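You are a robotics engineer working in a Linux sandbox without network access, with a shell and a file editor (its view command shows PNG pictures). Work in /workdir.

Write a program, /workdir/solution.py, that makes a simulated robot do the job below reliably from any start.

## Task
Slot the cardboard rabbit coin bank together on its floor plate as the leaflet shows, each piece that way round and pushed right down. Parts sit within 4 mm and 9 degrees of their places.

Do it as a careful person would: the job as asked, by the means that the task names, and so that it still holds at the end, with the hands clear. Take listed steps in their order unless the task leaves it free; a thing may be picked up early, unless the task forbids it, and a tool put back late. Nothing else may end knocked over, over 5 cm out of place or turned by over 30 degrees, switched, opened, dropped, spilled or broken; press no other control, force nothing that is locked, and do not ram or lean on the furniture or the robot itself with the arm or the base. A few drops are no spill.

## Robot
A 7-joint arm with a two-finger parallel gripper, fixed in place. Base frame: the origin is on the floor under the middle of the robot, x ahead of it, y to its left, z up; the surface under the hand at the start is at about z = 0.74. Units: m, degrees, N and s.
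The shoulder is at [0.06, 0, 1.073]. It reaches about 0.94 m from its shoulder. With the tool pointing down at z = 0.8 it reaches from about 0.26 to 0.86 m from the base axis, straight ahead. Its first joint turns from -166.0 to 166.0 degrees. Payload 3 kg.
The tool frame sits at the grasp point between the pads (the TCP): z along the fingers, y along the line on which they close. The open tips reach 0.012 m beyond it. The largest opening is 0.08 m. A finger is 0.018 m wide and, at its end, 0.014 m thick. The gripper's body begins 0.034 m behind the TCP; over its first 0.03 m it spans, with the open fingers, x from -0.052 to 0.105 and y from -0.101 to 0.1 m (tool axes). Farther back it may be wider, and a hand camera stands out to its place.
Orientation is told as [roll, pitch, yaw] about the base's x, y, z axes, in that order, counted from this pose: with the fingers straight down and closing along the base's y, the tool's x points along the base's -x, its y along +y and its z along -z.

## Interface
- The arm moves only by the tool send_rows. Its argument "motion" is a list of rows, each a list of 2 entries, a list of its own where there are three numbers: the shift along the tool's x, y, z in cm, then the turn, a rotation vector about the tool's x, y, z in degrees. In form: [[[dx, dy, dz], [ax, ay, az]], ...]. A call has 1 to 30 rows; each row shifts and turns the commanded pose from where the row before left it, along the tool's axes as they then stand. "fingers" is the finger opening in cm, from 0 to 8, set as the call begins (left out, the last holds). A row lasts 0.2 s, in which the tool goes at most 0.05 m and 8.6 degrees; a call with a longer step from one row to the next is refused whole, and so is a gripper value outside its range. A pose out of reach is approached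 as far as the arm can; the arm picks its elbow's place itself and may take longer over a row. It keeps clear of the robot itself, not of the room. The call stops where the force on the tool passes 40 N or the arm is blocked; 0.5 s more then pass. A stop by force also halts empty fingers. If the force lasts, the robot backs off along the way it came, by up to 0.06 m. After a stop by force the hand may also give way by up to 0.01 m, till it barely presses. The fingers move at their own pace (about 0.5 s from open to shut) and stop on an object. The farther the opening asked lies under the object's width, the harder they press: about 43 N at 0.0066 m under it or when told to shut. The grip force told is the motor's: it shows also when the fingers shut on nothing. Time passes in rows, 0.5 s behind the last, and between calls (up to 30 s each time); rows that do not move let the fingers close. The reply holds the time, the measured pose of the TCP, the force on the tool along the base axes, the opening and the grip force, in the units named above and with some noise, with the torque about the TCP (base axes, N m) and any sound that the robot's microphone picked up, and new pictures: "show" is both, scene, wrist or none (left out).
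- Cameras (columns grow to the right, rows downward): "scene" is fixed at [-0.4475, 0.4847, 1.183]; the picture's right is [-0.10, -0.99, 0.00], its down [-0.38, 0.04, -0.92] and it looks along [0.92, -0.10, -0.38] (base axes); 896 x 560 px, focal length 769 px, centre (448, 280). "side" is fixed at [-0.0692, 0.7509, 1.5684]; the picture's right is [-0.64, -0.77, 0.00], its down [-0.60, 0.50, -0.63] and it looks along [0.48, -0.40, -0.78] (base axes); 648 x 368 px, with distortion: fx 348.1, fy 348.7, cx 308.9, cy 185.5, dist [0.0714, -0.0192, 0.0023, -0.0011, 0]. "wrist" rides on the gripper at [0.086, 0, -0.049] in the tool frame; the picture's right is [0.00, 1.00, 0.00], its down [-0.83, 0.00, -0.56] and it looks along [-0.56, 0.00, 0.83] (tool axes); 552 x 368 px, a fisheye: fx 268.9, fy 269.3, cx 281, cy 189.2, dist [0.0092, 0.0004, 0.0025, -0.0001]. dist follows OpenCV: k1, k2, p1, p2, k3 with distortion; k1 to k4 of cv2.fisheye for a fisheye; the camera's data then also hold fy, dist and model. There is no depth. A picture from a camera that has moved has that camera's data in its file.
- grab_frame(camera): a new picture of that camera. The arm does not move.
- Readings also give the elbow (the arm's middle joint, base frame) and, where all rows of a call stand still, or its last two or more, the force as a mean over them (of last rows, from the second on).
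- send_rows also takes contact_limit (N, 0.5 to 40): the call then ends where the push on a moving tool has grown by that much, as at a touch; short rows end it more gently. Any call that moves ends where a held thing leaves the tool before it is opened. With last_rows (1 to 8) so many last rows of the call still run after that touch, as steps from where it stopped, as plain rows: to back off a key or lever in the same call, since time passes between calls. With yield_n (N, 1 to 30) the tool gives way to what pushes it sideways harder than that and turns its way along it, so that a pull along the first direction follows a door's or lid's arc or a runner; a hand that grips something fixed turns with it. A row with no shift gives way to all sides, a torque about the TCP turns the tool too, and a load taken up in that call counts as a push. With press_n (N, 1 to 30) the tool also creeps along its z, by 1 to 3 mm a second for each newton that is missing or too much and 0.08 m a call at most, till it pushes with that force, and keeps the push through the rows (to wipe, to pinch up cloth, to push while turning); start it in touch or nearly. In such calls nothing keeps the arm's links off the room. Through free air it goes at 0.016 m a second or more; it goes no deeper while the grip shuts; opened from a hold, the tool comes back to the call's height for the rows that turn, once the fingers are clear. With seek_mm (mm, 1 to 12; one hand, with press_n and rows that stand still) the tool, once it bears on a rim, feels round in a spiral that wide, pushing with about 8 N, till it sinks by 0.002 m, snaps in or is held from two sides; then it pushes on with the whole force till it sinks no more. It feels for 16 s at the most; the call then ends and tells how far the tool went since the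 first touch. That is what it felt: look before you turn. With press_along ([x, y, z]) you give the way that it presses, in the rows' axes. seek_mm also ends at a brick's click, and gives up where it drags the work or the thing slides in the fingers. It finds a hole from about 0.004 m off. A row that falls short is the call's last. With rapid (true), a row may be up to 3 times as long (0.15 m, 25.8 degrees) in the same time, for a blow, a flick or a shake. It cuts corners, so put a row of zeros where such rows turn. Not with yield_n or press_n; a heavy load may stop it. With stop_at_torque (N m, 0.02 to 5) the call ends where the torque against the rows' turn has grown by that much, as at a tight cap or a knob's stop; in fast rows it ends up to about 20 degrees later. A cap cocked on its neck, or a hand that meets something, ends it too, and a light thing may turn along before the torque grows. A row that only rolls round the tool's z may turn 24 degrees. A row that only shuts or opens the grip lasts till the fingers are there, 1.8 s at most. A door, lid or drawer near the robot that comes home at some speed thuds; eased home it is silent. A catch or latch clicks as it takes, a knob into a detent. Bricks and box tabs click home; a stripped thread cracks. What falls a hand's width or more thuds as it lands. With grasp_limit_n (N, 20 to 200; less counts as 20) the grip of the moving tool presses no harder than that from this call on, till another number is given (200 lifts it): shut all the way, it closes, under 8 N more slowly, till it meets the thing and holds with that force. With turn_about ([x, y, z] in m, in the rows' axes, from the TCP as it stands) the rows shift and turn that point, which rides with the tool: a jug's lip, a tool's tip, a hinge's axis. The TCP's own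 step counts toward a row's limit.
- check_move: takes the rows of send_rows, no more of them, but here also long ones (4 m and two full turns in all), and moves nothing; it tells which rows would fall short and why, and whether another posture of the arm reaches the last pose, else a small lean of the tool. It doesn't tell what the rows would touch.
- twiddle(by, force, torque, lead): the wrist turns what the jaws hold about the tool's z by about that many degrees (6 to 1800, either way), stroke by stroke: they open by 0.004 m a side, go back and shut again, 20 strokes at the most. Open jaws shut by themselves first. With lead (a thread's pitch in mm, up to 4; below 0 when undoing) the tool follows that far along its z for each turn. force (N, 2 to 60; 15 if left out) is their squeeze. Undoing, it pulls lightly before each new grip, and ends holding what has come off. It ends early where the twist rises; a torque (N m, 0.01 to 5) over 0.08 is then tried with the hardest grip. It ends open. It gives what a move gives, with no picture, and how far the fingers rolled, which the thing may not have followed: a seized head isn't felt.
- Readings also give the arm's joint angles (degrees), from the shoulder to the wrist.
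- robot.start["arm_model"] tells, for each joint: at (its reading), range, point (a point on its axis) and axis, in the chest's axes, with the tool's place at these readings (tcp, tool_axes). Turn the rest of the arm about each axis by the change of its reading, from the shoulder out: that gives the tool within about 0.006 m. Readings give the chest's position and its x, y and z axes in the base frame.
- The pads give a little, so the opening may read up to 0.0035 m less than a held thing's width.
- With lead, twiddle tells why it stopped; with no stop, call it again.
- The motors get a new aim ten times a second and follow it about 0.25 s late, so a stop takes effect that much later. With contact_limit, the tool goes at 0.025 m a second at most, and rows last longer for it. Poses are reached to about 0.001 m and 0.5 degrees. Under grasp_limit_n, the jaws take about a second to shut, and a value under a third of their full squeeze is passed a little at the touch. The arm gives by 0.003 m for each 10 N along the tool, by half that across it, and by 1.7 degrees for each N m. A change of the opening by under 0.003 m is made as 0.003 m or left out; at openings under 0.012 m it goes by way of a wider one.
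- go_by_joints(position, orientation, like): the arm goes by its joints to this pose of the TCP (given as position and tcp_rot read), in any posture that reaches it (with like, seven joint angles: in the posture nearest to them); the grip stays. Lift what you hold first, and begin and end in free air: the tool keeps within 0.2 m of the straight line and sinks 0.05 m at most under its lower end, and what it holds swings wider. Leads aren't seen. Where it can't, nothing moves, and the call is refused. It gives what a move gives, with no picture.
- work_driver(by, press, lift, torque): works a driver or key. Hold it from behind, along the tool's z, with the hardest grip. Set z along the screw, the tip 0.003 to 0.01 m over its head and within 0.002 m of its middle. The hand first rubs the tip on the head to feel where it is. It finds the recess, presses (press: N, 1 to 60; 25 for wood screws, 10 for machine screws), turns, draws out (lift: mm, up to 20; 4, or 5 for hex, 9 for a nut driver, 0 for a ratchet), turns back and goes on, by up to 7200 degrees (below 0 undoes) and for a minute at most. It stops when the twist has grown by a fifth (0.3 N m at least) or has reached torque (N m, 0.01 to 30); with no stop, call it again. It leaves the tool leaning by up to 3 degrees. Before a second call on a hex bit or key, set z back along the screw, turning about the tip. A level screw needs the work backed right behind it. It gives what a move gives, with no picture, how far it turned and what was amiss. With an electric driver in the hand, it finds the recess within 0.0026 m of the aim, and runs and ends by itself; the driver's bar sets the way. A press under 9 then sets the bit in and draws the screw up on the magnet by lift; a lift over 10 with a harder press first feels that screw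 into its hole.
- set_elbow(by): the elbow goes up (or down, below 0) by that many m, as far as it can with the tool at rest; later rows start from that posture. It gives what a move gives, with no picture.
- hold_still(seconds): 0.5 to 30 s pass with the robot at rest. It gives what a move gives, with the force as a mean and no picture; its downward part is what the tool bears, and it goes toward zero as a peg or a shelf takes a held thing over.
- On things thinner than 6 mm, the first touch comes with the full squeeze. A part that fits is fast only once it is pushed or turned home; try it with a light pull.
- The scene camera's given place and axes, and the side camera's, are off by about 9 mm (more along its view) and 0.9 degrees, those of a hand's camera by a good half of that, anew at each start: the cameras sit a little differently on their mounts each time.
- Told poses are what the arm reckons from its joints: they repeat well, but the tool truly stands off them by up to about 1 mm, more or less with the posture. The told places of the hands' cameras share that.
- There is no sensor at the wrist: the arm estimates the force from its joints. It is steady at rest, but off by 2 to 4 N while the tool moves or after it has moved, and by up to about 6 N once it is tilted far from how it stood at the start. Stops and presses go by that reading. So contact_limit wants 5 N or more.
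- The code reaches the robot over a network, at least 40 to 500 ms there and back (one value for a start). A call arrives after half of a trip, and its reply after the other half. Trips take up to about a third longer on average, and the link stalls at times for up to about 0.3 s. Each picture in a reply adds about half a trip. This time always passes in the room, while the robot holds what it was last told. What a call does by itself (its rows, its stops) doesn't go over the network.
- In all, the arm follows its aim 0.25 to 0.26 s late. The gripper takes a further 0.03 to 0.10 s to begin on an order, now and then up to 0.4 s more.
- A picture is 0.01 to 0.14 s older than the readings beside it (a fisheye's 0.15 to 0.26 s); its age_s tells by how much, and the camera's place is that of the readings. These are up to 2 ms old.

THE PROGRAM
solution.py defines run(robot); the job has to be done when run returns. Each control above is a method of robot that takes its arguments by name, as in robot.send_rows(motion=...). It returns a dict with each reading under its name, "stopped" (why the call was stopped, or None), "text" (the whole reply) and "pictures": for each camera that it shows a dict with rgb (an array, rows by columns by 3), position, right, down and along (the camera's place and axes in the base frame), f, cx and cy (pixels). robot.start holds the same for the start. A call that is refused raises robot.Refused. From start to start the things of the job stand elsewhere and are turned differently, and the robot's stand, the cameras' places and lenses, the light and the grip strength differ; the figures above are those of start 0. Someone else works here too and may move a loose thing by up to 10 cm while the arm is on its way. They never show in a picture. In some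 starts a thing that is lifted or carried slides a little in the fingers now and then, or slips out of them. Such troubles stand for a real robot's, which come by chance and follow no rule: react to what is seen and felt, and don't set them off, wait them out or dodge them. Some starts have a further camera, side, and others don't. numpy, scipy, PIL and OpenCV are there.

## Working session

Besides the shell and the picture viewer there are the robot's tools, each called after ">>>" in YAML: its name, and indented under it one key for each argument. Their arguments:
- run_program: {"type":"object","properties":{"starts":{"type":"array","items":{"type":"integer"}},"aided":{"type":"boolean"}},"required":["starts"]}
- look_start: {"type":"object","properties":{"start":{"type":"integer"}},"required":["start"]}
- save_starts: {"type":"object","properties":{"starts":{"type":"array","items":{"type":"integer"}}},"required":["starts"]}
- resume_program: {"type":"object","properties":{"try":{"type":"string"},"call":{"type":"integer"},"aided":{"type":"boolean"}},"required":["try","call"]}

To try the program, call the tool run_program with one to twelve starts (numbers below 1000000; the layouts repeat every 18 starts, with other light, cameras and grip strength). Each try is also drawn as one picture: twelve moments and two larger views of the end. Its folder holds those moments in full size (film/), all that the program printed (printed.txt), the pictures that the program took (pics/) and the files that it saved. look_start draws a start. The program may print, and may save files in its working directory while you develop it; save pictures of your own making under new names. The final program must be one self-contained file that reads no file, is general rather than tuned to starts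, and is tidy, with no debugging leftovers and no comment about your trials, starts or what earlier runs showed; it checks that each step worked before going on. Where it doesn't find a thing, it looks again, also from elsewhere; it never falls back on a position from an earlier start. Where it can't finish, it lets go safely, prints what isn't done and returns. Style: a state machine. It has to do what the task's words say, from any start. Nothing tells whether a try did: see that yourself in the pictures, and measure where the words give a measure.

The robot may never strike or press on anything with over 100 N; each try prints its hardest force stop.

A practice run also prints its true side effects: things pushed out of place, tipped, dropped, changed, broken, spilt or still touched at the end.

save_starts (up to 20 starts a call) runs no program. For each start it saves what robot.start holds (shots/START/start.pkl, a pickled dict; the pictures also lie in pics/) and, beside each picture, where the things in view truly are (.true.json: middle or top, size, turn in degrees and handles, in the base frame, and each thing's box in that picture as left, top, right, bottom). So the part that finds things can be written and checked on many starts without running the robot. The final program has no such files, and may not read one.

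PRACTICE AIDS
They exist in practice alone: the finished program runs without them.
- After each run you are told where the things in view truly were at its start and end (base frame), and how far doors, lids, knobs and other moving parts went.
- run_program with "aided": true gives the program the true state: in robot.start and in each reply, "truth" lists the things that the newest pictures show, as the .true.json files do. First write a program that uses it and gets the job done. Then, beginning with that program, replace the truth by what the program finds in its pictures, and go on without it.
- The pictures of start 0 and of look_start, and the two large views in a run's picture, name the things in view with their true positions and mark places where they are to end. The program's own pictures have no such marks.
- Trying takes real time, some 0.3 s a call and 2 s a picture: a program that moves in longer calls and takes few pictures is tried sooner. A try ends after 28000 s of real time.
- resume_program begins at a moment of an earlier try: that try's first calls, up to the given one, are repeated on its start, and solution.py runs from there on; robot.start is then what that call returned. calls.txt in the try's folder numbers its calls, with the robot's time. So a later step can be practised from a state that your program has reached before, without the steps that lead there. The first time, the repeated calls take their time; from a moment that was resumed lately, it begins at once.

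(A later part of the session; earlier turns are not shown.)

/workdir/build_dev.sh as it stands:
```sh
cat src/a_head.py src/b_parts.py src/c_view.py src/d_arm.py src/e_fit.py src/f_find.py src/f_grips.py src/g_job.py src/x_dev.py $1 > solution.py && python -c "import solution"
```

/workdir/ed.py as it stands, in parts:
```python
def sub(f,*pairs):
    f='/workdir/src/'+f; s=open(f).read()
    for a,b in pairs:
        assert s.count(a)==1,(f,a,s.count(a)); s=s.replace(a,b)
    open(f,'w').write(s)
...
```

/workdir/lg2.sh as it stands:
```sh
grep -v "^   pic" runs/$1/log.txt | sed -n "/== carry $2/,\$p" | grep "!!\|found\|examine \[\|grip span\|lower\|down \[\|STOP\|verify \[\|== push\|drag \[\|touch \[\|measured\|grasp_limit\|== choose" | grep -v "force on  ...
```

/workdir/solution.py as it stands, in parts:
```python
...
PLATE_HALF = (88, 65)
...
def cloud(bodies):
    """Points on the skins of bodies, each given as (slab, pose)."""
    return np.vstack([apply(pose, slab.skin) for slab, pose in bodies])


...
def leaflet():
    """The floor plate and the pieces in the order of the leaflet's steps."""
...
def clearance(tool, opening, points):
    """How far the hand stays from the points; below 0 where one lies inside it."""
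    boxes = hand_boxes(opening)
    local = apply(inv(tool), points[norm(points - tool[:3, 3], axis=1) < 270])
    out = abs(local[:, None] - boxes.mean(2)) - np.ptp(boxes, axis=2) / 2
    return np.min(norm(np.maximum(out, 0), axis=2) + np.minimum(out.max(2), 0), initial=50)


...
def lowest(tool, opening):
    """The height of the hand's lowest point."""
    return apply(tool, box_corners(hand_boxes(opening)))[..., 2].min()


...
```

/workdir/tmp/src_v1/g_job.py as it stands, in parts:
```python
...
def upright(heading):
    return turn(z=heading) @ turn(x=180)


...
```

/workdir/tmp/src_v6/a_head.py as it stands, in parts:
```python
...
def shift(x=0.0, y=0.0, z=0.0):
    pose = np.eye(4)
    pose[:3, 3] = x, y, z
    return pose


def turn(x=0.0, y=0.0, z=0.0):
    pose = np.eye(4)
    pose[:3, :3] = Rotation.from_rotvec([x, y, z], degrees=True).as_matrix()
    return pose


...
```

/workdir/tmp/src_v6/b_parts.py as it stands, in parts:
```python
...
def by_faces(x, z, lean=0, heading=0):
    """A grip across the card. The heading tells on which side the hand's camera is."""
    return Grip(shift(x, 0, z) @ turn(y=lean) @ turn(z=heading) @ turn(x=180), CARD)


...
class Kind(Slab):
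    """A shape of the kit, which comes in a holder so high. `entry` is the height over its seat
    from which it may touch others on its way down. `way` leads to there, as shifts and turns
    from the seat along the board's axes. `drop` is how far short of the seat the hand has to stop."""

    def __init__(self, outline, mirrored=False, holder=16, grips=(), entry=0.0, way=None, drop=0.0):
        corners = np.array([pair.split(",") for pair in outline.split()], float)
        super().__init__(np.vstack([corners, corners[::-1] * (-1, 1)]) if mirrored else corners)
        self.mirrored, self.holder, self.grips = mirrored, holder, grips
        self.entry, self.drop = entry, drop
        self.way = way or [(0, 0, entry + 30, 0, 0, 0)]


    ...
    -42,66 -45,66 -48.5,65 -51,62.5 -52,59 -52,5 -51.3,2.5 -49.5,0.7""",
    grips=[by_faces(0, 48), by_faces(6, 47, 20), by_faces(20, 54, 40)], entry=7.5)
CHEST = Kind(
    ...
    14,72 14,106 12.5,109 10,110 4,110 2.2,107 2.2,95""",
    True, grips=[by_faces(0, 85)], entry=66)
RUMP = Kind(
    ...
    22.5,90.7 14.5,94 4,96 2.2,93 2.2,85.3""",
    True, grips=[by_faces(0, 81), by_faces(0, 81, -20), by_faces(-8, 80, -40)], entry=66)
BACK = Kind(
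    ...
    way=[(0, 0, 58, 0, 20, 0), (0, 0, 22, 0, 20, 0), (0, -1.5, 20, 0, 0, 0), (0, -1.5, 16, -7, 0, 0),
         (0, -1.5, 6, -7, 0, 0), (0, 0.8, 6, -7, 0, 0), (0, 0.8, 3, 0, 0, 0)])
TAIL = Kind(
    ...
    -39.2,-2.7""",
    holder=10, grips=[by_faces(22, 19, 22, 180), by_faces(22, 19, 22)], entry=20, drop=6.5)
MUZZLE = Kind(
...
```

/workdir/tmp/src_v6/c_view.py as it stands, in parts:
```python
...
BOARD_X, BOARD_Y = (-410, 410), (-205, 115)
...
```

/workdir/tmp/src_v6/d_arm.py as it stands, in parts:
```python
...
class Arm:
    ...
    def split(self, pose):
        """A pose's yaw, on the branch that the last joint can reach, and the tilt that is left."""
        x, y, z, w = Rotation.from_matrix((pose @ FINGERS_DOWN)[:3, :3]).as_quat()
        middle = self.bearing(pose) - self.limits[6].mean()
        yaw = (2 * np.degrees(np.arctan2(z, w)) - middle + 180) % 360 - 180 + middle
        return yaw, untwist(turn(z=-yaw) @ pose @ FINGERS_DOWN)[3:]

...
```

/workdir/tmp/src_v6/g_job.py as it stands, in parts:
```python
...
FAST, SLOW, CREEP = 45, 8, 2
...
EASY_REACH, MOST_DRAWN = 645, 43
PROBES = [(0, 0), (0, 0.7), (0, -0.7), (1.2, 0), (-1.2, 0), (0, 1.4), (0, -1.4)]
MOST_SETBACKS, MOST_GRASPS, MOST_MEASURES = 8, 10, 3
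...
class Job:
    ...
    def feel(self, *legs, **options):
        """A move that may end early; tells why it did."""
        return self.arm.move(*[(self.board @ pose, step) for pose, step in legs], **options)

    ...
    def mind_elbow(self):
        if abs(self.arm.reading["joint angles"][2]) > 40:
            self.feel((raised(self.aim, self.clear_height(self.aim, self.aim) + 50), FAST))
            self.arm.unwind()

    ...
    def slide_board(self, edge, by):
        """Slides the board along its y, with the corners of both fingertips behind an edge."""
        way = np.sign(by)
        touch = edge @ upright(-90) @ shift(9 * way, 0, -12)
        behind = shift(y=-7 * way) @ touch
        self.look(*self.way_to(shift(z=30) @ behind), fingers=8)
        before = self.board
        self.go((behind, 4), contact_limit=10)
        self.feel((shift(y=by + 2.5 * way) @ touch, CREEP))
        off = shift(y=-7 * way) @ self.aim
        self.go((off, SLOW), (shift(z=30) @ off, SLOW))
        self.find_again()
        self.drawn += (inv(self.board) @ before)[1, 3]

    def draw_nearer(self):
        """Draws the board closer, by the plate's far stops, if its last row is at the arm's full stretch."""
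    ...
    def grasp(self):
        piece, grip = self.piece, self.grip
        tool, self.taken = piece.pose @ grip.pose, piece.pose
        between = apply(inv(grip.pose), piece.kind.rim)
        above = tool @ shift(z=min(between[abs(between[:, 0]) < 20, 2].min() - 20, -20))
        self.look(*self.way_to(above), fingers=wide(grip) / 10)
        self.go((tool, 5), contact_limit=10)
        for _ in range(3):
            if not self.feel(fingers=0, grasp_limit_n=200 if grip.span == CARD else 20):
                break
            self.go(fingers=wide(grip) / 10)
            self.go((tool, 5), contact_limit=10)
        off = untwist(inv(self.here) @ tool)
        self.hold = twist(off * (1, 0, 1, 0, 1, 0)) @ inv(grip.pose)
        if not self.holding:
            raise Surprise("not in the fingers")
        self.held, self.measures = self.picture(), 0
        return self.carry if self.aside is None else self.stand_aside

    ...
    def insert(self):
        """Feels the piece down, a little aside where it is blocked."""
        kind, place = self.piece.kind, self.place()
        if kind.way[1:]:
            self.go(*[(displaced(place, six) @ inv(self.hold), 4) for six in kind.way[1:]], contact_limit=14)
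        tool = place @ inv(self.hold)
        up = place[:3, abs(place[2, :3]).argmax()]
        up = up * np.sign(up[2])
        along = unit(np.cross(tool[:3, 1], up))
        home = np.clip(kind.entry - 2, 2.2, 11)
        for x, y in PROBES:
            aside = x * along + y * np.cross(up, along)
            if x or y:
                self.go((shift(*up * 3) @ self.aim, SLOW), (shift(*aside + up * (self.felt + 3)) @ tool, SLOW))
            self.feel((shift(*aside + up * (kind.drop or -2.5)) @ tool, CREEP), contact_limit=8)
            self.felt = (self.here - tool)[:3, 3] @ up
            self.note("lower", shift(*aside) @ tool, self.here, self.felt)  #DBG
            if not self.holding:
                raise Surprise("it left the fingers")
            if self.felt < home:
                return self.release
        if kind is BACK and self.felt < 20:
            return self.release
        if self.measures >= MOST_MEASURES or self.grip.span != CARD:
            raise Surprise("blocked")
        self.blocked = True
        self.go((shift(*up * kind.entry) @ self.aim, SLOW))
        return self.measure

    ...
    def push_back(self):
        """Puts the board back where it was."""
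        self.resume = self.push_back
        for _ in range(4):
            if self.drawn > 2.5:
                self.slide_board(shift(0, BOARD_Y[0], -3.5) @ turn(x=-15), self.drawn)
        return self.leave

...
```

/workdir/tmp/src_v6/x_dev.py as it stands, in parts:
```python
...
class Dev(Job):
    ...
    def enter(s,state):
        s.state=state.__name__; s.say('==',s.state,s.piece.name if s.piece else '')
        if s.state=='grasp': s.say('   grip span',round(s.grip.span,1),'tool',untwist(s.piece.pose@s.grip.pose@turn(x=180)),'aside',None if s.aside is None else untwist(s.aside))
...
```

```bash
cd /workdir; cat > t_lower.py <<'EOF'
import glob,re,sys,collections
D=collections.defaultdict(list)
for f in sorted(glob.glob('runs/02[3-9]_*/log.txt')+glob.glob('runs/03*/log.txt')):
    cur=None;L=[]
    for l in open(f):
        if l.startswith('== insert'): cur=l[10:].strip(); L=[]
        elif l.startswith('   lower') and cur: L.append(float(l.split()[-1]))
        elif l.startswith('==') and cur:
            D[cur].append((f[5:-8].replace('start',''),L,l.split()[1])); cur=None
for k,v in D.items():
    ok=[L[-1] for r,L,n in v if n=='release' and L]
    print(k,len(v),'felt range of plain: %.1f..%.1f'%(min(ok),sorted(ok)[int(.9*len(ok))]))
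    for r,L,n in v:
        if len(L)>1 or not L or (L[-1]>3 and k not in('carrot',)): print('     ',r,[round(x,1) for x in L],n)
EOF
python t_lower.py
```

```text
far flank 57 felt range of plain: -0.9..0.3
      023_408 [18.3, 17.5, 17.2, 16.5, 18.6, 17.1, 17.6] release
      027_400 [9.9, 10.2, 9.8, 9.8, 10.0, 10.0, 9.9] recover
      027_402 [19.8, 19.8, 19.9, 19.6, 19.9, 19.9, 19.9] recover
      027_404 [20.6, 20.2, 23.1, 19.5, 19.4, 19.8, 19.5] recover
      027_405 [21.8, 21.7, 21.7, 21.4, 22.0, 21.8, 21.7] recover
      027_410 [15.5, 15.3, 15.5, 15.1, 15.4, 15.3, 15.4] recover
      028_348 [14.4, 14.0, 14.5, 14.5, 14.1, 14.4, 14.2] recover
      029_400 [9.6, 9.5, 9.5, 9.5, 9.7, 9.4, 9.6] measure
      029_402 [19.3, 19.4, 19.2, 19.2, 19.3, 19.4, 19.1] measure
      029_404 [21.1, 21.0, 21.1, 20.3, 20.4, 19.6, 20.2] measure
      029_405 [21.4, 21.3, 21.2, 21.2, 21.4, 21.4, 21.4] measure
near flank 55 felt range of plain: -0.9..0.7
      027_402 [15.9, 18.1, 15.8, 14.1, 17.9, 16.0, 16.7] recover
      027_404 [11.9, 11.9, 11.7, 12.2, 11.8, 11.8, 11.9] recover
      027_405 [16.4, 16.6, 18.2, 12.1, 11.0, 14.6, 15.2] recover
      027_410 [10.2, 10.2, 10.4, 10.2, 10.0, 10.2, 10.1] recover
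      029_316 [12.5, 12.5, 12.2, 12.1, 12.3, 12.0, 12.0] measure
      029_402 [18.2, 16.4, 18.3, 15.7, 18.1, 17.0, 17.9] measure
      029_404 [11.8, 11.6, 11.5, 11.7, 11.3, 11.6, 11.7] measure
      029_405 [15.1, 17.1, 17.1, 14.6, 17.1, 15.3, 17.1] measure
      030_411 [6.0, 0.0] release
      031_412 [4.4] release
chest 47 felt range of plain: -1.1..4.6
      027_403 [5.2] release
      027_405 [5.5] release
      029_402 [13.8] release
      029_403 [4.6] release
      029_405 [5.1] release
      031_417 [32.5, -0.4] release
rump 49 felt range of plain: -0.7..9.5
      023_401 [29.7, 0.5] release
      027_400 [13.8, 13.5, 13.7, 13.7, 13.5, 13.4, 13.7] recover
      027_403 [8.7] release
      027_404 [11.3, 11.3, 11.3, 11.3, 11.1, 11.5, 11.4] recover
      027_405 [11.8, 11.8, 12.2, 11.9, 11.8, 11.9, 12.1] recover
      027_410 [5.1] release
      029_316 [15.8] release
      029_400 [13.1] release
      029_402 [9.5] release
      029_403 [7.6] release
      029_404 [10.9] release
      029_405 [11.2] release
back 46 felt range of plain: -0.2..1.2
      023_409 [4.2, 6.1, 4.7, 4.7, 4.7, 1.0] release
      028_316 [3.5, 1.0] release
      031_414 [3.9, 3.6, 3.7, 4.0, 3.5, 3.5, 2.3] release
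      031_415 [3.3, 3.6, 3.4, 3.8, 3.4, 3.4, 2.6] release
tail 50 felt range of plain: -1.4..4.7
      023_406 [8.8] release
      023_408 [18.2, 18.1, 17.8, 17.6, 3.0] release
      027_400 [19.2, 4.8] release
      027_403 [22.9, 23.0, 23.1, 23.4, 21.8, 22.9, 23.1] recover
      027_404 [22.9, 19.6, 4.7] release
      029_400 [21.9] release
      029_403 [24.2, 24.9, 24.6, 24.8, 23.7, 24.8, 24.5] measure
      029_404 [21.2] release
far foot 47 felt range of plain: -0.2..0.8
      023_407 [3.7] release
      023_409 [3.9] release
      027_400 [18.6, 18.6, 18.4, 18.0, 18.3, 17.6, 17.6] recover
      027_403 [23.0, 23.1, 23.0, 23.0, 23.1, 22.8, 22.9] recover
      028_316 [16.6, 15.5, 16.6, 16.5, 3.6] release
      029_316 [18.6, 18.8, 19.0, 18.4, 18.8, 18.2, 18.1] measure
      029_316 [38.5] recover
      029_400 [18.1, 17.9, 17.9, 17.8, 18.1, 17.9, 17.5] measure
      029_403 [23.4, 23.4, 23.4, 23.5, 23.3, 23.3, 23.2] measure
near foot 44 felt range of plain: -0.5..0.8
      023_409 [4.5] release
      027_400 [22.0, 21.0, 20.7, 20.5, 20.8, 19.9, 20.2] recover
      027_405 [20.3, 20.6, 20.8, 20.2, 20.4, 20.4, 20.4] recover
      027_410 [21.4, 21.0, 21.3, 20.9, 21.2, 21.0, 21.1] recover
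      029_405 [21.0, 21.2, 21.2, 20.9, 21.6, 21.0, 20.8] measure
far paw 41 felt range of plain: -1.7..0.0
      023_407 [26.4, 25.5, 25.3, 25.8, 24.6, 24.7, 23.0] release
      027_405 [36.2, 2.1] release
      028_316 [22.0, 21.9, 22.1, 22.2, -0.7] release
near paw 36 felt range of plain: -1.3..-0.1
      028_316 [21.8, 22.2, 21.9, 21.9, -0.4] release
carrot 35 felt range of plain: 6.3..8.1
      027_410 [21.6, 20.4, 10.6] release
      027_410 [12.5, 11.5, 11.7, 10.8] release
muzzle 34 felt range of plain: -0.6..0.2
      027_404 [14.3, 14.4, 14.2, 14.4, 14.3, 14.3, 14.2] recover
      029_404 [14.2] release
      029_405 [20.3] release
face 33 felt range of plain: -1.3..-0.1
      023_406 [36.1, 36.1, 35.8, 36.1, 36.3, 36.2, 35.6] release
whiskers 27 felt range of plain: -2.5..-1.1
far ear 29 felt range of plain: -2.4..-0.6
near ear 32 felt range of plain: -3.4..-0.3
      028_316 [11.1, -0.7] release
      029_404 [37.5, 25.9, 25.2, 25.3, 25.1, 25.2, 24.8] measure
      031_412 [17.3, -3.4] release
      031_414 [11.1, 10.7] release
      031_414 [11.1, 10.5] release
```

```bash
cd /workdir; for s in 412 414 415 418 420; do echo "--- $s"; grep -v "^   pic\|^   call" runs/031_start$s/log.txt | sed -n "/== verify face/,/== miss near ear/p" | grep "bearer face\|bearer muzzle\|lower\|== verify" | tr '\n' ' ' | sed 's/== verify/\n==/g; s/  */ /g; s/bearer//g' | cut -c1-260; echo; done; grep -v "^   pic" runs/031_start414/log.txt | sed -n "/== verify near foot/,/== recover far paw/p" | grep "==\|call" | sed 's/ F \[[^]]*\]//' | cut -c1-170
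```

```text
--- 412

== face  muzzle [-0.4 0.6 0. -0.3 -0.9 -0.4] 0.49  face [-0.9 -0.4 -0.5 1.1 -0.4 -0.2] 0.83 lower [ 0.2 0.1 1.2 0. -0.2 0.1] -1.24 
== whiskers  muzzle [-0.5 0.5 -0.2 -0.1 -1.6 0.2] 0.63  face [-0.7 -0.6 -0.6 2.1 0.1 0.2] 0.74 lower [ 0. -0. 2.4 -0. 0. 0.1] -2.37 
== far ear  muzzle [-0.7 0.8 -0.2 0.6 -2.2 -0.7] 0.73  face [-0.4 -0.7 -0.7 1.5 0.6 -2. ] 0.22 lower [ 0. 0.5 -17.3 0.3 -0.3 0.2] 17.28 lower [0.3 0.2 3.4 0.1 0.2 0.2] -3.35 
== near ear  muzzle [-0.6 0.7 -0.2 0.5 -2.2 1.2] 0.68  face [-0.7 -0.6 -0.6 3. 0.1 4.5] 0.43 

--- 414

== face  muzzle [-0.5 -0.1 -0.2 -0.4 -1. 1.6] 0.53  face [ 0.6 -0.7 -0.5 1.2 0. -0.1] 0.78 lower [ 0.7 0.3 1.2 -0.3 -0.1 -0.1] -1.18 
== whiskers  muzzle [-0.3 -0.2 -0.2 0. -1.3 0.4] 0.66  face [ 0.6 -0.6 -0.6 1.4 0.1 -1.7] 0.78 lower [ 0.1 -1.7 1.4 0.3 -0.3 0.1] -1.44 
== far ear  muzzle [-0.5 -0.3 -0.4 -0.5 -1.9 2. ] 0.74  face [ 0.7 -0.7 -0.5 1.4 -0.2 -1.7] 0.58 lower [ -0.6 1. -11.1 -0.1 -0.1 0. ] 11.13 lower [ 0.5 -0.3 -10.7 -0.1 -0.1 0. ] 10.7 
== near ear 

--- 415

== face  muzzle [-0.3 0.7 0.1 -0.1 -1.3 0.2] 0.59  face [-0.8 -0.7 -0.4 1.4 -0.1 0.3] 0.81 lower [-0. -0.7 1.1 0.2 -0.3 -0.2] -1.06 
== whiskers  muzzle [-0.3 0.6 -0. -0.3 -1.4 0.5] 0.66  face [-0.5 -0.7 -0.4 1.9 0.1 0.1] 0.77 lower [ 0.1 -0.3 1.2 0.1 -0.2 -0.4] -1.22 
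== far ear  muzzle [-0.5 0.5 -0.2 0.2 -1.9 2.2] 0.77  face [-0.3 -0.6 -0.4 1.5 0.2 -0.9] 0.51 lower [-0.5 0. 1.4 0.1 -0.3 -0.2] -1.35 
== near ear  muzzle [-0.6 0.5 -0.2 0.7 -2.1 -0. ] 0.72  face [-0.4 -0.9 -0.4 1.3 0.2 0.4] 0.45 

--- 418

== face  muzzle [-0.5 0.1 -0.1 -0.5 -1.3 2. ] 0.57  face [ 0.3 -0.9 -0.5 1.2 -0. 0. ] 0.8 lower [ 1.3 0.5 0.7 -0.1 -0.2 0.1] -0.73 
== whiskers  muzzle [-0.1 -0. -0.1 0.1 -1.1 -0.2] 0.59  face [ 0. -0.3 -0.3 0.9 -0.4 -2.4] 0.78 lower [ 0.3 0.4 0.7 -0. 0.1 -0.2] -0.72 
== far ear  muzzle [-0.4 -0.2 -0.2 0.4 -1.8 1.7] 0.74  face [ 0.3 -0.4 -0.4 0.9 0.3 -1.9] 0.44 lower [-0.8 -0.6 1.2 -0.1 0.2 -0.2] -1.24 
== near ear  muzzle [-0.9 -0.1 -0.2 0.4 -2. -0.3] 0.72  face [ 0. -0.5 -0.2 0.5 -0.4 -0.4] 0.49 

--- 420

== face  muzzle [-0.6 0.8 0. -0.3 -1.4 -0.8] 0.55  face [-0.9 -0.6 -0.4 1.3 -0. -0.2] 0.73 lower [0.1 0.8 1.4 0.2 0. 0.1] -1.42 
== whiskers  muzzle [-0.6 0.8 -0.1 -0.3 -1.6 0.1] 0.68  face [-0.8 -0.8 -0.5 2.1 -0.2 -0. ] 0.71 lower [-0.5 -0.5 1.4 0.2 0.1 0.1] -1.37 
== far ear  muzzle [-0.5 0.4 -0.3 -0.3 -2.2 1.2] 0.73  face [-0.7 -0.8 -0.5 1.2 -0.6 -1.5] 0.49 lower [-0.3 -0.4 0.8 0.1 -0.1 0.3] -0.8 
== near ear  muzzle [-0.5 0.6 -0.2 0.7 -2.3 -2.9] 0.71  face [-0.9 -1. -0.5 1.7 -0.5 2.9] 0.56 

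== verify near foot
   call 19 {'show': 'wrist'} t 459.6 w 0.0081 0.1 j [-14.2, -9.5, 76.8, 155.5, 20.9, 16.6, -1.1]  
   call 7 {'show': 'wrist'} t 462.0 w 0.0081 0.0 j [-24.9, -20.4, 93.7, 150.5, 27.9, 23.1, 30.3]  
== choose near foot
   call 2 {} t 463.6 w 0.0081 0.0 j [-8.0, -25.2, 74.9, 149.3, 28.5, 32.7, 28.8]  
== inspect far paw
   call 13 {'show': 'wrist', 'fingers': 1.55} t 470.3 w 0.0149 0.1 j [78.9, -11.6, -64.9, 167.1, -1.3, 12.2, -59.9]  
== plan far paw
== grasp far paw
   call 13 {'show': 'wrist', 'fingers': 1.55} t 474.3 w 0.0149 0.0 j [149.4, -19.5, -129.2, 153.1, -49.5, 20.5, -68.5]  
   call 7 {'contact_limit': 10} t 476.7 w 0.0149 0.1 j [146.8, -31.4, -130.1, 148.7, -69.5, 25.5, -55.2]  
   call 1 {'fingers': 0, 'grasp_limit_n': 200} t 477.9 w 0.0037 41.8 j [146.8, -31.3, -130.1, 148.7, -69.5, 25.4, -55.3]  
   call 3 {'show': 'wrist'} t 479.4 w 0.0037 42.2 j [146.8, -31.3, -130.1, 148.7, -69.5, 25.4, -55.3]  
== carry far paw
   call 19 {'show': 'wrist'} t 483.8 w 0.0037 41.5 j [163.7, -74.7, -90.1, 115.0, -76.4, 83.1, -36.9]  ['out of reach, approached as far as the arm can: row 14 (row 14: j
== recover far paw
```

```bash
cd /workdir; for d in runs/023_* runs/031_*; do awk -v d=${d#runs/} '/^==/{st=$2} (st=="draw_nearer"||st=="push_back") && /call [0-9]+ \{\}/ && $2>6 {s=s" "substr(st,1,4)":"$2; if($0~/passed its limit/){match($0,/row [0-9]+/); s=s"!"substr($0,RSTART+4,RLENGTH-4)}} END{if(s)print d,s}' $d/log.txt; done; grep -n "^   call" runs/031_start418/log.txt | sed -n 8,20p | cut -c1-150; tail -22 runs/031_start418/log.txt | cut -c1-140
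```

```text
023_start400  draw:27 push:27
023_start401  draw:27 push:27
023_start407  draw:27
023_start411  draw:27 push:26
031_start413  draw:27 push:27!21 push:13
031_start418  draw:27 push:27!12 push:22!14 push:15
031_start419  draw:27 push:26
17:   call 27 {} t 31.1 F [5.8, 4.3, 0.5] w 0.08 0.2 j [38.9, 57.2, 12.3, 77.8, -14.3, 46.2, 10.9]  
18:   call 5 {} t 32.7 F [-0.7, 0.6, -0.5] w 0.08 0.0 j [38.8, 55.2, 12.8, 76.8, -13.7, 49.6, 10.3]  
19:   call 11 {'show': 'wrist'} t 35.5 F [0.7, -0.4, 0.8] w 0.08 0.1 j [30.3, 5.9, 19.5, 126.5, -2.6, 47.8, 6.5]  
22:   call 15 {'show': 'wrist', 'fingers': 8} t 40.0 F [-0.8, -0.5, 0.5] w 0.08 0.0 j [31.6, 40.8, 1.1, 76.0, -1.0, 63.0, 77.9]  
24:   call 16 {'show': 'wrist', 'fingers': 8} t 43.8 F [-1.7, 0.9, -1.2] w 0.08 0.1 j [22.3, 46.6, 13.1, 61.7, -14.4, 96.7, -9.8]  
26:   call 8 {'show': 'wrist', 'fingers': 8} t 46.1 F [-0.6, 0.1, 0.7] w 0.08 0.0 j [9.6, 21.5, 18.0, 112.6, -5.8, 40.1, -14.8]  
28:   call 7 {'show': 'wrist', 'fingers': 8} t 48.1 F [-0.2, -1.0, -0.1] w 0.08 0.0 j [1.7, 2.4, 19.5, 144.8, 6.2, 25.3, -29.2]  
30:   call 14 {'show': 'wrist', 'fingers': 8} t 52.0 F [-0.5, -0.5, -0.5] w 0.08 0.2 j [32.8, 12.6, 44.3, 134.6, -26.1, 31.5, 52.9]  
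32:   call 7 {'show': 'wrist', 'fingers': 8} t 54.0 F [-0.7, -1.0, 0.2] w 0.08 0.1 j [37.3, 31.7, 37.7, 102.8, -29.6, 47.9, 44.1]  
34:   call 8 {'show': 'wrist', 'fingers': 8} t 56.2 F [-1.7, 0.7, 0.6] w 0.08 0.1 j [43.9, 49.6, 38.5, 66.1, -15.9, 93.9, 34.0]  
36:   call 16 {'show': 'wrist', 'fingers': 8} t 60.1 F [-1.1, -1.3, -1.3] w 0.08 0.0 j [35.7, 55.5, 47.6, 66.5, -39.5, 73.1, -54.3]  
38:   call 15 {'show': 'scene'} t 90.3 F [-0.7, 0.1, -0.5] w 0.08 0.0 j [-6.2, -14.1, 53.3, 126.6, 12.7, 63.0, -4.6]  
40:   call 1 {} t 91.6 F [-0.8, 0.0, -0.5] w 0.08 0.1 j [-6.2, -14.1, 53.3, 126.6, 12.7, 63.0, -4.6]  
   pic -1 push_back0
   call 8 {'contact_limit': 10} t 752.3 F [-0.9, 0.1, -0.2] w 0.0797 0.0 j [51.2, 25.3, -0.5, 137.9, 3.6, 31.6, 2.6]  
   call 27 {} t 755.1 F [-1.1, 0.4, 0.2] w 0.0797 0.1 j [51.1, 26.7, -0.6, 134.5, 3.3, 34.0, 2.7] STOP stopped in row 12: the force on the t
   call 5 {} t 756.7 F [-1.0, 0.0, 1.3] w 0.0797 0.0 j [51.1, 21.4, -0.6, 137.0, 2.9, 36.8, 3.2]  
   call 12 {'show': 'wrist'} t 759.6 F [-1.4, -0.1, 0.6] w 0.0797 0.1 j [49.2, -3.0, 0.8, 134.2, 0.4, 48.5, 5.1]  
   pic -1 push_back1
   call 12 {'show': 'wrist', 'fingers': 8} t 763.2 F [-2.0, 0.3, 0.6] w 0.0797 0.1 j [50.9, 21.4, -0.6, 137.2, 1.9, 36.2, 3.5]  
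   pic -1 push_back2
   call 8 {'contact_limit': 10} t 765.4 F [-1.3, 0.3, 0.5] w 0.0797 0.1 j [50.5, 26.2, 0.0, 135.9, 2.8, 32.9, 3.3]  
   call 22 {} t 768.7 F [-1.3, -1.1, 0.5] w 0.0797 0.0 j [50.0, 28.1, 0.1, 131.4, 2.7, 35.9, 3.1] STOP stopped in row 14: the force on the t
   call 5 {} t 770.3 F [-0.7, -0.1, 0.7] w 0.0797 0.1 j [50.0, 22.9, 0.2, 133.8, 2.4, 38.6, 3.4]  
   call 12 {'show': 'wrist'} t 773.3 F [-0.2, -0.6, 0.1] w 0.0797 0.0 j [48.3, -1.2, 1.8, 132.1, -0.3, 49.1, 5.5]  
   pic -1 push_back3
   call 11 {'show': 'wrist', 'fingers': 8} t 776.6 F [-1.7, -0.4, 0.2] w 0.0797 0.1 j [50.3, 23.0, -0.1, 134.3, 2.3, 37.4, 3.6]  
   pic -1 push_back4
   call 8 {'contact_limit': 10} t 778.8 F [-0.7, 0.8, 0.8] w 0.0797 0.2 j [50.1, 27.6, 0.2, 133.1, 2.3, 34.0, 3.5]  
   call 15 {} t 782.4 F [-10.1, -8.1, 7.5] w 0.0797 0.1 j [49.6, 30.1, 0.2, 127.6, 2.1, 37.6, 3.2]  
   call 5 {} t 783.9 F [-2.6, -0.7, -0.2] w 0.0797 0.1 j [49.6, 25.4, 0.4, 129.8, 1.8, 39.7, 3.5]  
   call 11 {'show': 'wrist'} t 786.7 F [-1.8, -0.4, 0.1] w 0.0797 0.2 j [47.8, 1.4, 1.8, 128.8, 0.0, 49.9, 4.8]  
   pic -1 push_back5
== leave 
   call 2 {} t 788.2 F [-1.2, -1.1, -1.5] w 0.0797 0.1 j [47.3, -4.1, 2.3, 122.6, 0.3, 61.6, 4.6]  
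```

```bash
cd /workdir; cat ed.py; cat > src/x_push.py <<'EOF'

class Push(Dev):
    def run(s):
        state=s.locate
        while state!=s.survey: s.enter(state); state=state()
        for lean,z in ((0,-3.5),(-6,-3.5),(0,-4.5),(4,-3),(0,-3.5),(-15,-3.5)):
            n=len(s.lines); d=s.drawn
            s.slide_board(shift(0, BOARD_Y[0], z) @ turn(x=lean), s.drawn)
            print(lean,z,round(d,1),'->',round(s.drawn,1),[l[l.index('F'):l.index('w ')]+('STOP' if 'STOP' in l else '') for l in s.lines[n:] if l.startswith('   call') and '{}' in l][:1])
            s.draw_nearer()
MAKE=Push
EOF
sh build_dev.sh src/x_push.py
```

```text
def sub(f,*pairs):
    f='/workdir/src/'+f; s=open(f).read()
    for a,b in pairs:
        assert s.count(a)==1,(f,a,s.count(a)); s=s.replace(a,b)
    open(f,'w').write(s)
def between(f,a,b,new):
    f='/workdir/src/'+f; s=open(f).read(); assert s.count(a)==1,(f,a,s.count(a)); i=s.index(a); j=s.index(b,i) if b else len(s)
    open(f,'w').write(s[:i]+new+s[j:])
```

>>> run_program:
  starts: [418,413]
  aided: true

```text
start 418: the program ran to its end; ended at 185 s after 65 calls; force stops 5, the hardest at 40 N; side effects: none; picture: runs/032_start418/film.png
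truly, at the start (base frame, m): rabbit flank middle [0.447, 0.703, 0.789], turned -45.0 degrees; rabbit flank middle [0.344, 0.805, 0.789], turned -45.0 degrees; rabbit chest middle [0.705, 0.445, 0.804], turned -45.0 degrees; rabbit rump middle [0.804, 0.346, 0.797], turned -45.0 degrees; hind foot middle [0.291, 0.519, 0.763], turned -45.0 degrees; hind foot middle [0.221, 0.59, 0.763], turned -45.0 degrees; rabbit tail middle [0.348, 0.575, 0.771], turned -45.0 degrees; front paw middle [0.518, 0.293, 0.768], turned -45.0 degrees; front paw middle [0.581, 0.229, 0.768], turned -45.0 degrees; rabbit carrot middle [0.256, 0.667, 0.763], turned -45.0 degrees; rabbit muzzle middle [0.394, 0.643, 0.788], turned -45.0 degrees; rabbit face middle [0.305, 0.731, 0.783], turned -45.0 degrees; whisker piece middle [0.666, 0.257, 0.765], turned -45.0 degrees; rabbit ear middle [0.648, 0.388, 0.793], turned -45.0 degrees; rabbit ear middle [0.708, 0.328, 0.793], turned -45.0 degrees; slotted rabbit back middle [0.578, 0.346, 0.759], turned -45.0 degrees
truly, at the end (base frame, m): rabbit flank middle [0.412, 0.671, 0.789], turned -45.0 degrees; rabbit flank middle [0.309, 0.773, 0.789], turned -45.0 degrees; rabbit chest middle [0.672, 0.415, 0.804], turned -45.0 degrees; rabbit rump middle [0.772, 0.317, 0.797], turned -44.0 degrees; hind foot middle [0.258, 0.486, 0.763], turned -45.0 degrees; hind foot middle [0.187, 0.556, 0.763], turned -45.0 degrees; rabbit tail middle [0.314, 0.543, 0.771], turned -45.0 degrees; front paw middle [0.486, 0.262, 0.768], turned -45.0 degrees; front paw middle [0.551, 0.198, 0.768], turned -45.0 degrees; rabbit carrot middle [0.222, 0.634, 0.763], turned -45.0 degrees; rabbit muzzle middle [0.36, 0.611, 0.788], turned -46.0 degrees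; rabbit face middle [0.27, 0.698, 0.783], turned -45.0 degrees; whisker piece middle [0.635, 0.228, 0.765], turned -45.0 degrees; rabbit ear middle [0.616, 0.358, 0.793], turned -45.0 degrees; rabbit ear middle [0.677, 0.298, 0.793], turned -45.0 degrees; slotted rabbit back middle [0.549, 0.319, 0.759], turned -44.0 degrees
0 -3.5 42.7 -> 38.1 ['F [-0.6, -0.2, -0.3] STOP']
-6 -3.5 38.1 -> 4.8 ['F [-0.6, -0.5, -0.7] STOP']
0 -4.5 42.8 -> 29.0 ['F [0.4, -0.7, 0.4] STOP']
4 -3 42.3 -> -0.2 ['F [-6.2, -5.1, 0.9] ']
0 -3.5 42.7 -> 31.5 ['F [-1.3, -1.6, 0.3] STOP']
-15 -3.5 43.1 -> 37.5 ['F [-2.5, -0.6, 1.5] STOP']
drawn 42.5 probes 0 t 185.2

start 413: the program ran to its end; ended at 205 s after 65 calls; force stops 2, the hardest at 40 N; side effects: none; picture: runs/032_start413/film.png
truly, at the start (base frame, m): rabbit flank middle [0.482, 0.667, 0.789], turned -45.0 degrees; rabbit flank middle [0.38, 0.77, 0.789], turned -45.0 degrees; rabbit chest middle [0.74, 0.409, 0.804], turned -45.0 degrees; rabbit rump middle [0.839, 0.31, 0.797], turned -45.0 degrees; hind foot middle [0.327, 0.484, 0.763], turned -45.0 degrees; hind foot middle [0.256, 0.554, 0.763], turned -45.0 degrees; rabbit tail middle [0.383, 0.54, 0.771], turned -45.0 degrees; front paw middle [0.553, 0.257, 0.768], turned -45.0 degrees; front paw middle [0.617, 0.194, 0.768], turned -45.0 degrees; rabbit carrot middle [0.291, 0.632, 0.763], turned -45.0 degrees; rabbit muzzle middle [0.429, 0.608, 0.788], turned -45.0 degrees; rabbit face middle [0.341, 0.696, 0.783], turned -45.0 degrees; whisker piece middle [0.701, 0.222, 0.765], turned -45.0 degrees; rabbit ear middle [0.684, 0.353, 0.793], turned -45.0 degrees; rabbit ear middle [0.744, 0.293, 0.793], turned -45.0 degrees;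 slotted rabbit back middle [0.613, 0.31, 0.759], turned -45.0 degrees
truly, at the end (base frame, m): rabbit flank middle [0.453, 0.638, 0.789], turned -44.0 degrees; rabbit flank middle [0.349, 0.739, 0.789], turned -44.0 degrees; rabbit chest middle [0.714, 0.383, 0.804], turned -44.0 degrees; rabbit rump middle [0.815, 0.286, 0.797], turned -44.0 degrees; hind foot middle [0.3, 0.452, 0.763], turned -44.0 degrees; hind foot middle [0.228, 0.521, 0.763], turned -44.0 degrees; rabbit tail middle [0.355, 0.509, 0.771], turned -44.0 degrees; front paw middle [0.529, 0.229, 0.768], turned -44.0 degrees; front paw middle [0.594, 0.166, 0.768], turned -44.0 degrees; rabbit carrot middle [0.262, 0.6, 0.763], turned -44.0 degrees; rabbit muzzle middle [0.4, 0.577, 0.788], turned -46.0 degrees; rabbit face middle [0.311, 0.664, 0.783], turned -44.0 degrees; whisker piece middle [0.678, 0.196, 0.765], turned -44.0 degrees; rabbit ear middle [0.658, 0.326, 0.793], turned -44.0 degrees; rabbit ear middle [0.719, 0.267, 0.793], turned -44.0 degrees; slotted rabbit back middle [0.592, 0.289, 0.759], turned -43.0 degrees
0 -3.5 42.9 -> 0.6 ['F [-6.6, -5.3, 2.2] ']
-6 -3.5 42.6 -> 1.0 ['F [-6.0, -6.7, 5.3] ']
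0 -4.5 43.6 -> 21.9 ['F [-0.7, 0.0, -0.6] STOP']
4 -3 43.0 -> 0.8 ['F [-5.6, -4.3, -1.0] ']
0 -3.5 43.3 -> 41.7 ['F [-1.0, -0.4, 0.3] STOP']
-15 -3.5 41.7 -> -0.3 ['F [-6.3, -6.1, 8.8] ']
drawn 43.9 probes 0 t 205.0
```

```bash
cd /workdir; sed -i 's/for lean,z in .*:/for lean,z in ((4,-3),(6,-2.5),(4,-3),(6,-2.5),(8,-2.5),(5,-3),(5,-3),(5,-3)):/' src/x_push.py; sh build_dev.sh src/x_push.py
```

```text
(no output)
```

>>> run_program:
  starts: [418,400]
  aided: true

```text
start 418: the program ran to its end; ended at 261 s after 85 calls; force stops 2, the hardest at 40 N; side effects: none; picture: runs/033_start418/film.png
truly, at the start (base frame, m): rabbit flank middle [0.447, 0.703, 0.789], turned -45.0 degrees; rabbit flank middle [0.344, 0.805, 0.789], turned -45.0 degrees; rabbit chest middle [0.705, 0.445, 0.804], turned -45.0 degrees; rabbit rump middle [0.804, 0.346, 0.797], turned -45.0 degrees; hind foot middle [0.291, 0.519, 0.763], turned -45.0 degrees; hind foot middle [0.221, 0.59, 0.763], turned -45.0 degrees; rabbit tail middle [0.348, 0.575, 0.771], turned -45.0 degrees; front paw middle [0.518, 0.293, 0.768], turned -45.0 degrees; front paw middle [0.581, 0.229, 0.768], turned -45.0 degrees; rabbit carrot middle [0.256, 0.667, 0.763], turned -45.0 degrees; rabbit muzzle middle [0.394, 0.643, 0.788], turned -45.0 degrees; rabbit face middle [0.305, 0.731, 0.783], turned -45.0 degrees; whisker piece middle [0.666, 0.257, 0.765], turned -45.0 degrees; rabbit ear middle [0.648, 0.388, 0.793], turned -45.0 degrees; rabbit ear middle [0.708, 0.328, 0.793], turned -45.0 degrees; slotted rabbit back middle [0.578, 0.346, 0.759], turned -45.0 degrees
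truly, at the end (base frame, m): rabbit flank middle [0.415, 0.67, 0.789], turned -45.0 degrees; rabbit flank middle [0.312, 0.772, 0.789], turned -45.0 degrees; rabbit chest middle [0.674, 0.412, 0.804], turned -45.0 degrees; rabbit rump middle [0.773, 0.314, 0.797], turned -45.0 degrees; hind foot middle [0.26, 0.485, 0.763], turned -45.0 degrees; hind foot middle [0.189, 0.556, 0.763], turned -45.0 degrees; rabbit tail middle [0.316, 0.542, 0.771], turned -45.0 degrees; front paw middle [0.487, 0.26, 0.768], turned -45.0 degrees; front paw middle [0.551, 0.196, 0.768], turned -45.0 degrees; rabbit carrot middle [0.224, 0.634, 0.763], turned -45.0 degrees; rabbit muzzle middle [0.362, 0.609, 0.788], turned -45.0 degrees; rabbit face middle [0.273, 0.698, 0.783], turned -45.0 degrees; whisker piece middle [0.635, 0.225, 0.765], turned -45.0 degrees; rabbit ear middle [0.617, 0.355, 0.793], turned -45.0 degrees; rabbit ear middle [0.677, 0.295, 0.793], turned -45.0 degrees; slotted rabbit back middle [0.548, 0.317, 0.759], turned -45.0 degrees
4 -3 42.3 -> -0.0 ['F [-5.3, -4.7, -0.8] ']
6 -2.5 42.1 -> -0.6 ['F [-5.2, -5.4, 0.8] ']
4 -3 42.1 -> -0.1 ['F [-4.5, -5.2, 0.6] ']
6 -2.5 43.0 -> 31.1 ['F [0.5, -0.7, 1.0] STOP']
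8 -2.5 41.8 -> -0.1 ['F [-5.2, -5.6, 1.6] ']
5 -3 41.4 -> 0.5 ['F [-5.2, -5.9, 0.9] ']
5 -3 41.0 -> 40.6 ['F [-0.1, -0.7, 0.3] STOP']
5 -3 40.6 -> 0.2 ['F [-4.8, -5.6, 0.1] ']
drawn 40.5 probes 0 t 261.4

start 400: the program ran to its end; ended at 296 s after 90 calls; force stops 0; side effects: none; picture: runs/033_start400/film.png
truly, at the start (base frame, m): rabbit flank middle [0.447, 0.703, 0.789], turned -45.0 degrees; rabbit flank middle [0.344, 0.805, 0.789], turned -45.0 degrees; rabbit chest middle [0.705, 0.445, 0.804], turned -45.0 degrees; rabbit rump middle [0.804, 0.346, 0.797], turned -45.0 degrees; hind foot middle [0.291, 0.519, 0.763], turned -45.0 degrees; hind foot middle [0.221, 0.59, 0.763], turned -45.0 degrees; rabbit tail middle [0.348, 0.575, 0.771], turned -45.0 degrees; front paw middle [0.518, 0.293, 0.768], turned -45.0 degrees; front paw middle [0.581, 0.229, 0.768], turned -45.0 degrees; rabbit carrot middle [0.256, 0.667, 0.763], turned -45.0 degrees; rabbit muzzle middle [0.394, 0.643, 0.788], turned -45.0 degrees; rabbit face middle [0.305, 0.731, 0.783], turned -45.0 degrees; whisker piece middle [0.666, 0.257, 0.765], turned -45.0 degrees; rabbit ear middle [0.648, 0.388, 0.793], turned -45.0 degrees; rabbit ear middle [0.708, 0.328, 0.793], turned -45.0 degrees; slotted rabbit back middle [0.578, 0.346, 0.759], turned -45.0 degrees
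truly, at the end (base frame, m): rabbit flank middle [0.417, 0.67, 0.789], turned -45.0 degrees; rabbit flank middle [0.314, 0.772, 0.789], turned -45.0 degrees; rabbit chest middle [0.677, 0.414, 0.804], turned -44.0 degrees; rabbit rump middle [0.777, 0.316, 0.797], turned -45.0 degrees; hind foot middle [0.263, 0.485, 0.763], turned -45.0 degrees; hind foot middle [0.192, 0.556, 0.763], turned -45.0 degrees; rabbit tail middle [0.319, 0.542, 0.771], turned -45.0 degrees; front paw middle [0.491, 0.261, 0.768], turned -45.0 degrees; front paw middle [0.555, 0.198, 0.768], turned -45.0 degrees; rabbit carrot middle [0.226, 0.634, 0.763], turned -45.0 degrees; rabbit muzzle middle [0.364, 0.61, 0.788], turned -45.0 degrees; rabbit face middle [0.275, 0.698, 0.783], turned -45.0 degrees; whisker piece middle [0.64, 0.227, 0.765], turned -45.0 degrees; rabbit ear middle [0.621, 0.357, 0.793], turned -45.0 degrees; rabbit ear middle [0.681, 0.298, 0.793], turned -45.0 degrees; slotted rabbit back middle [0.551, 0.319, 0.759], turned -45.0 degrees
4 -3 42.5 -> 0.7 ['F [-5.1, -5.2, 0.0] ']
6 -2.5 42.7 -> 0.3 ['F [-6.0, -3.8, -0.1] ']
4 -3 42.6 -> 1.0 ['F [-7.1, -4.6, 0.3] ']
6 -2.5 42.8 -> -0.4 ['F [-6.2, -3.3, -0.5] ']
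8 -2.5 42.5 -> 0.4 ['F [-5.1, -3.4, 2.2] ']
5 -3 42.1 -> -0.4 ['F [-4.1, -4.3, -0.7] ']
5 -3 43.2 -> 0.4 ['F [-5.7, -4.2, -0.8] ']
5 -3 42.8 -> 0.2 ['F [-6.9, -2.9, -0.1] ']
drawn 43.8 probes 0 t 296.3
```

```bash
cd /workdir; cat > tmp/e1.py <<'EOF'
from ed import *
sub('g_job.py',
('''        """Slides the board along its y, with the corners of both fingertips behind an edge."""''',
 '''        """Slides the board along its y, with both fingertips behind an edge. They rise a little, so as not to pin it down."""'''),
('''        self.feel((shift(y=by + 2.5 * way) @ touch, CREEP))''',
 '''        self.feel((shift(0, by + 2.5 * way, 1.5) @ touch, CREEP), contact_limit=22)'''),
('''shift(0, BOARD_Y[0], -3.5) @ turn(x=-15), self.drawn)''','''shift(0, BOARD_Y[0], -4), self.drawn)'''),
('''PROBES = [(0, 0), (0, 0.7), (0, -0.7), (1.2, 0), (-1.2, 0), (0, 1.4), (0, -1.4)]''',
 '''PROBES = [(0, 0), (0, 0.7), (0, -0.7), (1.2, 0), (-1.2, 0), (0, 1.4), (0, -1.4), (0, 2.2), (0, -2.2)]'''),
('''        home = np.clip(kind.entry - 2, 2.2, 11)\n''',''),
('''            if self.felt < home:''','''            if self.felt < kind.slotted:'''),
('''        piece, grip = self.piece, self.grip
        tool, self.taken''','''        piece, grip = self.piece, self.grip
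        self.mind_elbow()
        tool, self.taken'''),
)
sub('b_parts.py',
('''`drop` is how far short of the seat the hand has to stop."""''','''Lower than `slotted` over the seat it is surely in its slot.
    `drop` is how far short of the seat the hand has to stop."""'''),
('entry=0.0, way=None, drop=0.0):','entry=0.0, way=None, slotted=7.5, drop=0.0):'),
('self.entry, self.drop = entry, drop','self.entry, self.slotted, self.drop = entry, slotted, drop'),
('entry=7.5)','entry=7.5, slotted=5.5)'),
('by_faces(0, 85)], entry=66)','by_faces(0, 85)], entry=66, slotted=14)'),
('by_faces(-8, 80, -40)], entry=66)','by_faces(-8, 80, -40)], entry=66, slotted=14)'),
('(0, 0.8, 3, 0, 0, 0)])','(0, 0.8, 3, 0, 0, 0)], slotted=2.2)'),
('entry=20, drop=6.5)','entry=20, slotted=11, drop=6.5)'),
)
EOF
PYTHONPATH=. python tmp/e1.py; sed -i 's/for lean,z in .*:/for lean,z in [(0,-4)]*8:/; s/and .{}. in l\]\[:1\]/and "22}" in l][:1]/' src/x_push.py; sh build_dev.sh src/x_push.py
```

```text
(no output)
```

>>> run_program:
  starts: [418]
  aided: true

```text
start 418: the program ran to its end; ended at 257 s after 90 calls; force stops 6, the hardest at 40 N; side effects: none; picture: runs/034_start418/film.png
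truly, at the start (base frame, m): rabbit flank middle [0.447, 0.703, 0.789], turned -45.0 degrees; rabbit flank middle [0.344, 0.805, 0.789], turned -45.0 degrees; rabbit chest middle [0.705, 0.445, 0.804], turned -45.0 degrees; rabbit rump middle [0.804, 0.346, 0.797], turned -45.0 degrees; hind foot middle [0.291, 0.519, 0.763], turned -45.0 degrees; hind foot middle [0.221, 0.59, 0.763], turned -45.0 degrees; rabbit tail middle [0.348, 0.575, 0.771], turned -45.0 degrees; front paw middle [0.518, 0.293, 0.768], turned -45.0 degrees; front paw middle [0.581, 0.229, 0.768], turned -45.0 degrees; rabbit carrot middle [0.256, 0.667, 0.763], turned -45.0 degrees; rabbit muzzle middle [0.394, 0.643, 0.788], turned -45.0 degrees; rabbit face middle [0.305, 0.731, 0.783], turned -45.0 degrees; whisker piece middle [0.666, 0.257, 0.765], turned -45.0 degrees; rabbit ear middle [0.648, 0.388, 0.793], turned -45.0 degrees; rabbit ear middle [0.708, 0.328, 0.793], turned -45.0 degrees; slotted rabbit back middle [0.578, 0.346, 0.759], turned -45.0 degrees
truly, at the end (base frame, m): rabbit flank middle [0.41, 0.668, 0.789], turned -44.0 degrees; rabbit flank middle [0.305, 0.769, 0.789], turned -44.0 degrees; rabbit chest middle [0.674, 0.416, 0.804], turned -44.0 degrees; rabbit rump middle [0.775, 0.32, 0.797], turned -44.0 degrees; hind foot middle [0.259, 0.481, 0.763], turned -44.0 degrees; hind foot middle [0.186, 0.55, 0.763], turned -44.0 degrees; rabbit tail middle [0.314, 0.539, 0.771], turned -44.0 degrees; front paw middle [0.49, 0.26, 0.768], turned -44.0 degrees; front paw middle [0.555, 0.198, 0.768], turned -44.0 degrees; rabbit carrot middle [0.22, 0.629, 0.763], turned -44.0 degrees; rabbit muzzle middle [0.358, 0.607, 0.788], turned -45.0 degrees; rabbit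 face middle [0.268, 0.694, 0.783], turned -44.0 degrees; whisker piece middle [0.639, 0.228, 0.765], turned -44.0 degrees; rabbit ear middle [0.618, 0.358, 0.793], turned -44.0 degrees; rabbit ear middle [0.68, 0.3, 0.793], turned -44.0 degrees; slotted rabbit back middle [0.553, 0.321, 0.759], turned -43.0 degrees
0 -4 42.4 -> 0.5 ['F [-6.4, -5.5, 2.8] ']
0 -4 42.5 -> 12.4 ['F [-0.9, -0.6, -0.6] STOP']
0 -4 42.8 -> 10.6 ['F [-0.4, -0.6, -0.6] STOP']
0 -4 42.5 -> 41.2 ['F [-0.4, -0.4, 0.1] STOP']
0 -4 41.2 -> 30.7 ['F [-0.7, -0.7, -0.2] STOP']
0 -4 42.5 -> 7.6 ['F [-0.2, -1.0, 1.1] STOP']
0 -4 42.6 -> 34.0 ['F [-0.3, -0.3, 1.2] STOP']
0 -4 42.5 -> 28.1 ['F [-1.2, -0.4, -0.4] STOP']
drawn 42.0 probes 0 t 256.7
```

```bash
cd /workdir; cat > tmp/e1.py <<'EOF'
from ed import *
sub('g_job.py',
('''        """Slides the board along its y, with both fingertips behind an edge. They rise a little, so as not to pin it down."""''',
 '''        """Slides the board along its y, with the corners of both fingertips behind an edge."""'''),
('''shift(0, by + 2.5 * way, 1.5) @ touch, CREEP), contact_limit=22)''','''shift(y=by + 2.5 * way) @ touch, CREEP), contact_limit=22)'''),
('''shift(0, BOARD_Y[0], -4), self.drawn)''','''shift(0, -PLATE_HALF[1] - 8, 4.5) @ turn(x=10), self.drawn)'''),
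('''"""Puts the board back where it was."""''','''"""Puts the board back where it was, by the plate's near stops."""'''),
)
EOF
PYTHONPATH=. python tmp/e1.py; cat > src/x_push.py <<'EOF'

class Push(Dev):
    def run(s):
        state=s.locate
        while state!=s.survey: s.enter(state); state=state()
        for _ in range(8):
            n=len(s.lines); d=s.drawn
            s.push_back()
            print(round(d,1),'->',round(s.drawn,1),[l[l.index('F'):l.index('w ')]+('STOP' if 'STOP' in l else '') for l in s.lines[n:] if l.startswith('   call') and '22}' in l])
            s.draw_nearer()
MAKE=Push
EOF
sh build_dev.sh src/x_push.py; python -c "
from solution import *
W=cloud((p.kind,p.seat) for p in leaflet()[1:])
t=shift(0,-73,4.5)@turn(x=10)@upright(-90)@shift(9,0,-12)
print(lowest(t,80),clearance(t,80,W),[round(clearance(shift(0,-7,z)@t,80,W),1) for z in range(0,200,20)])"
```

```text
1.3743328019952497 2.2615347745358303 [np.float64(7.1), np.float64(15.1), np.float64(20.8), np.float64(20.0), np.float64(28.0), np.float64(29.1), np.float64(28.6), np.float64(29.6), np.float64(35.3), np.float64(47.8)]
```

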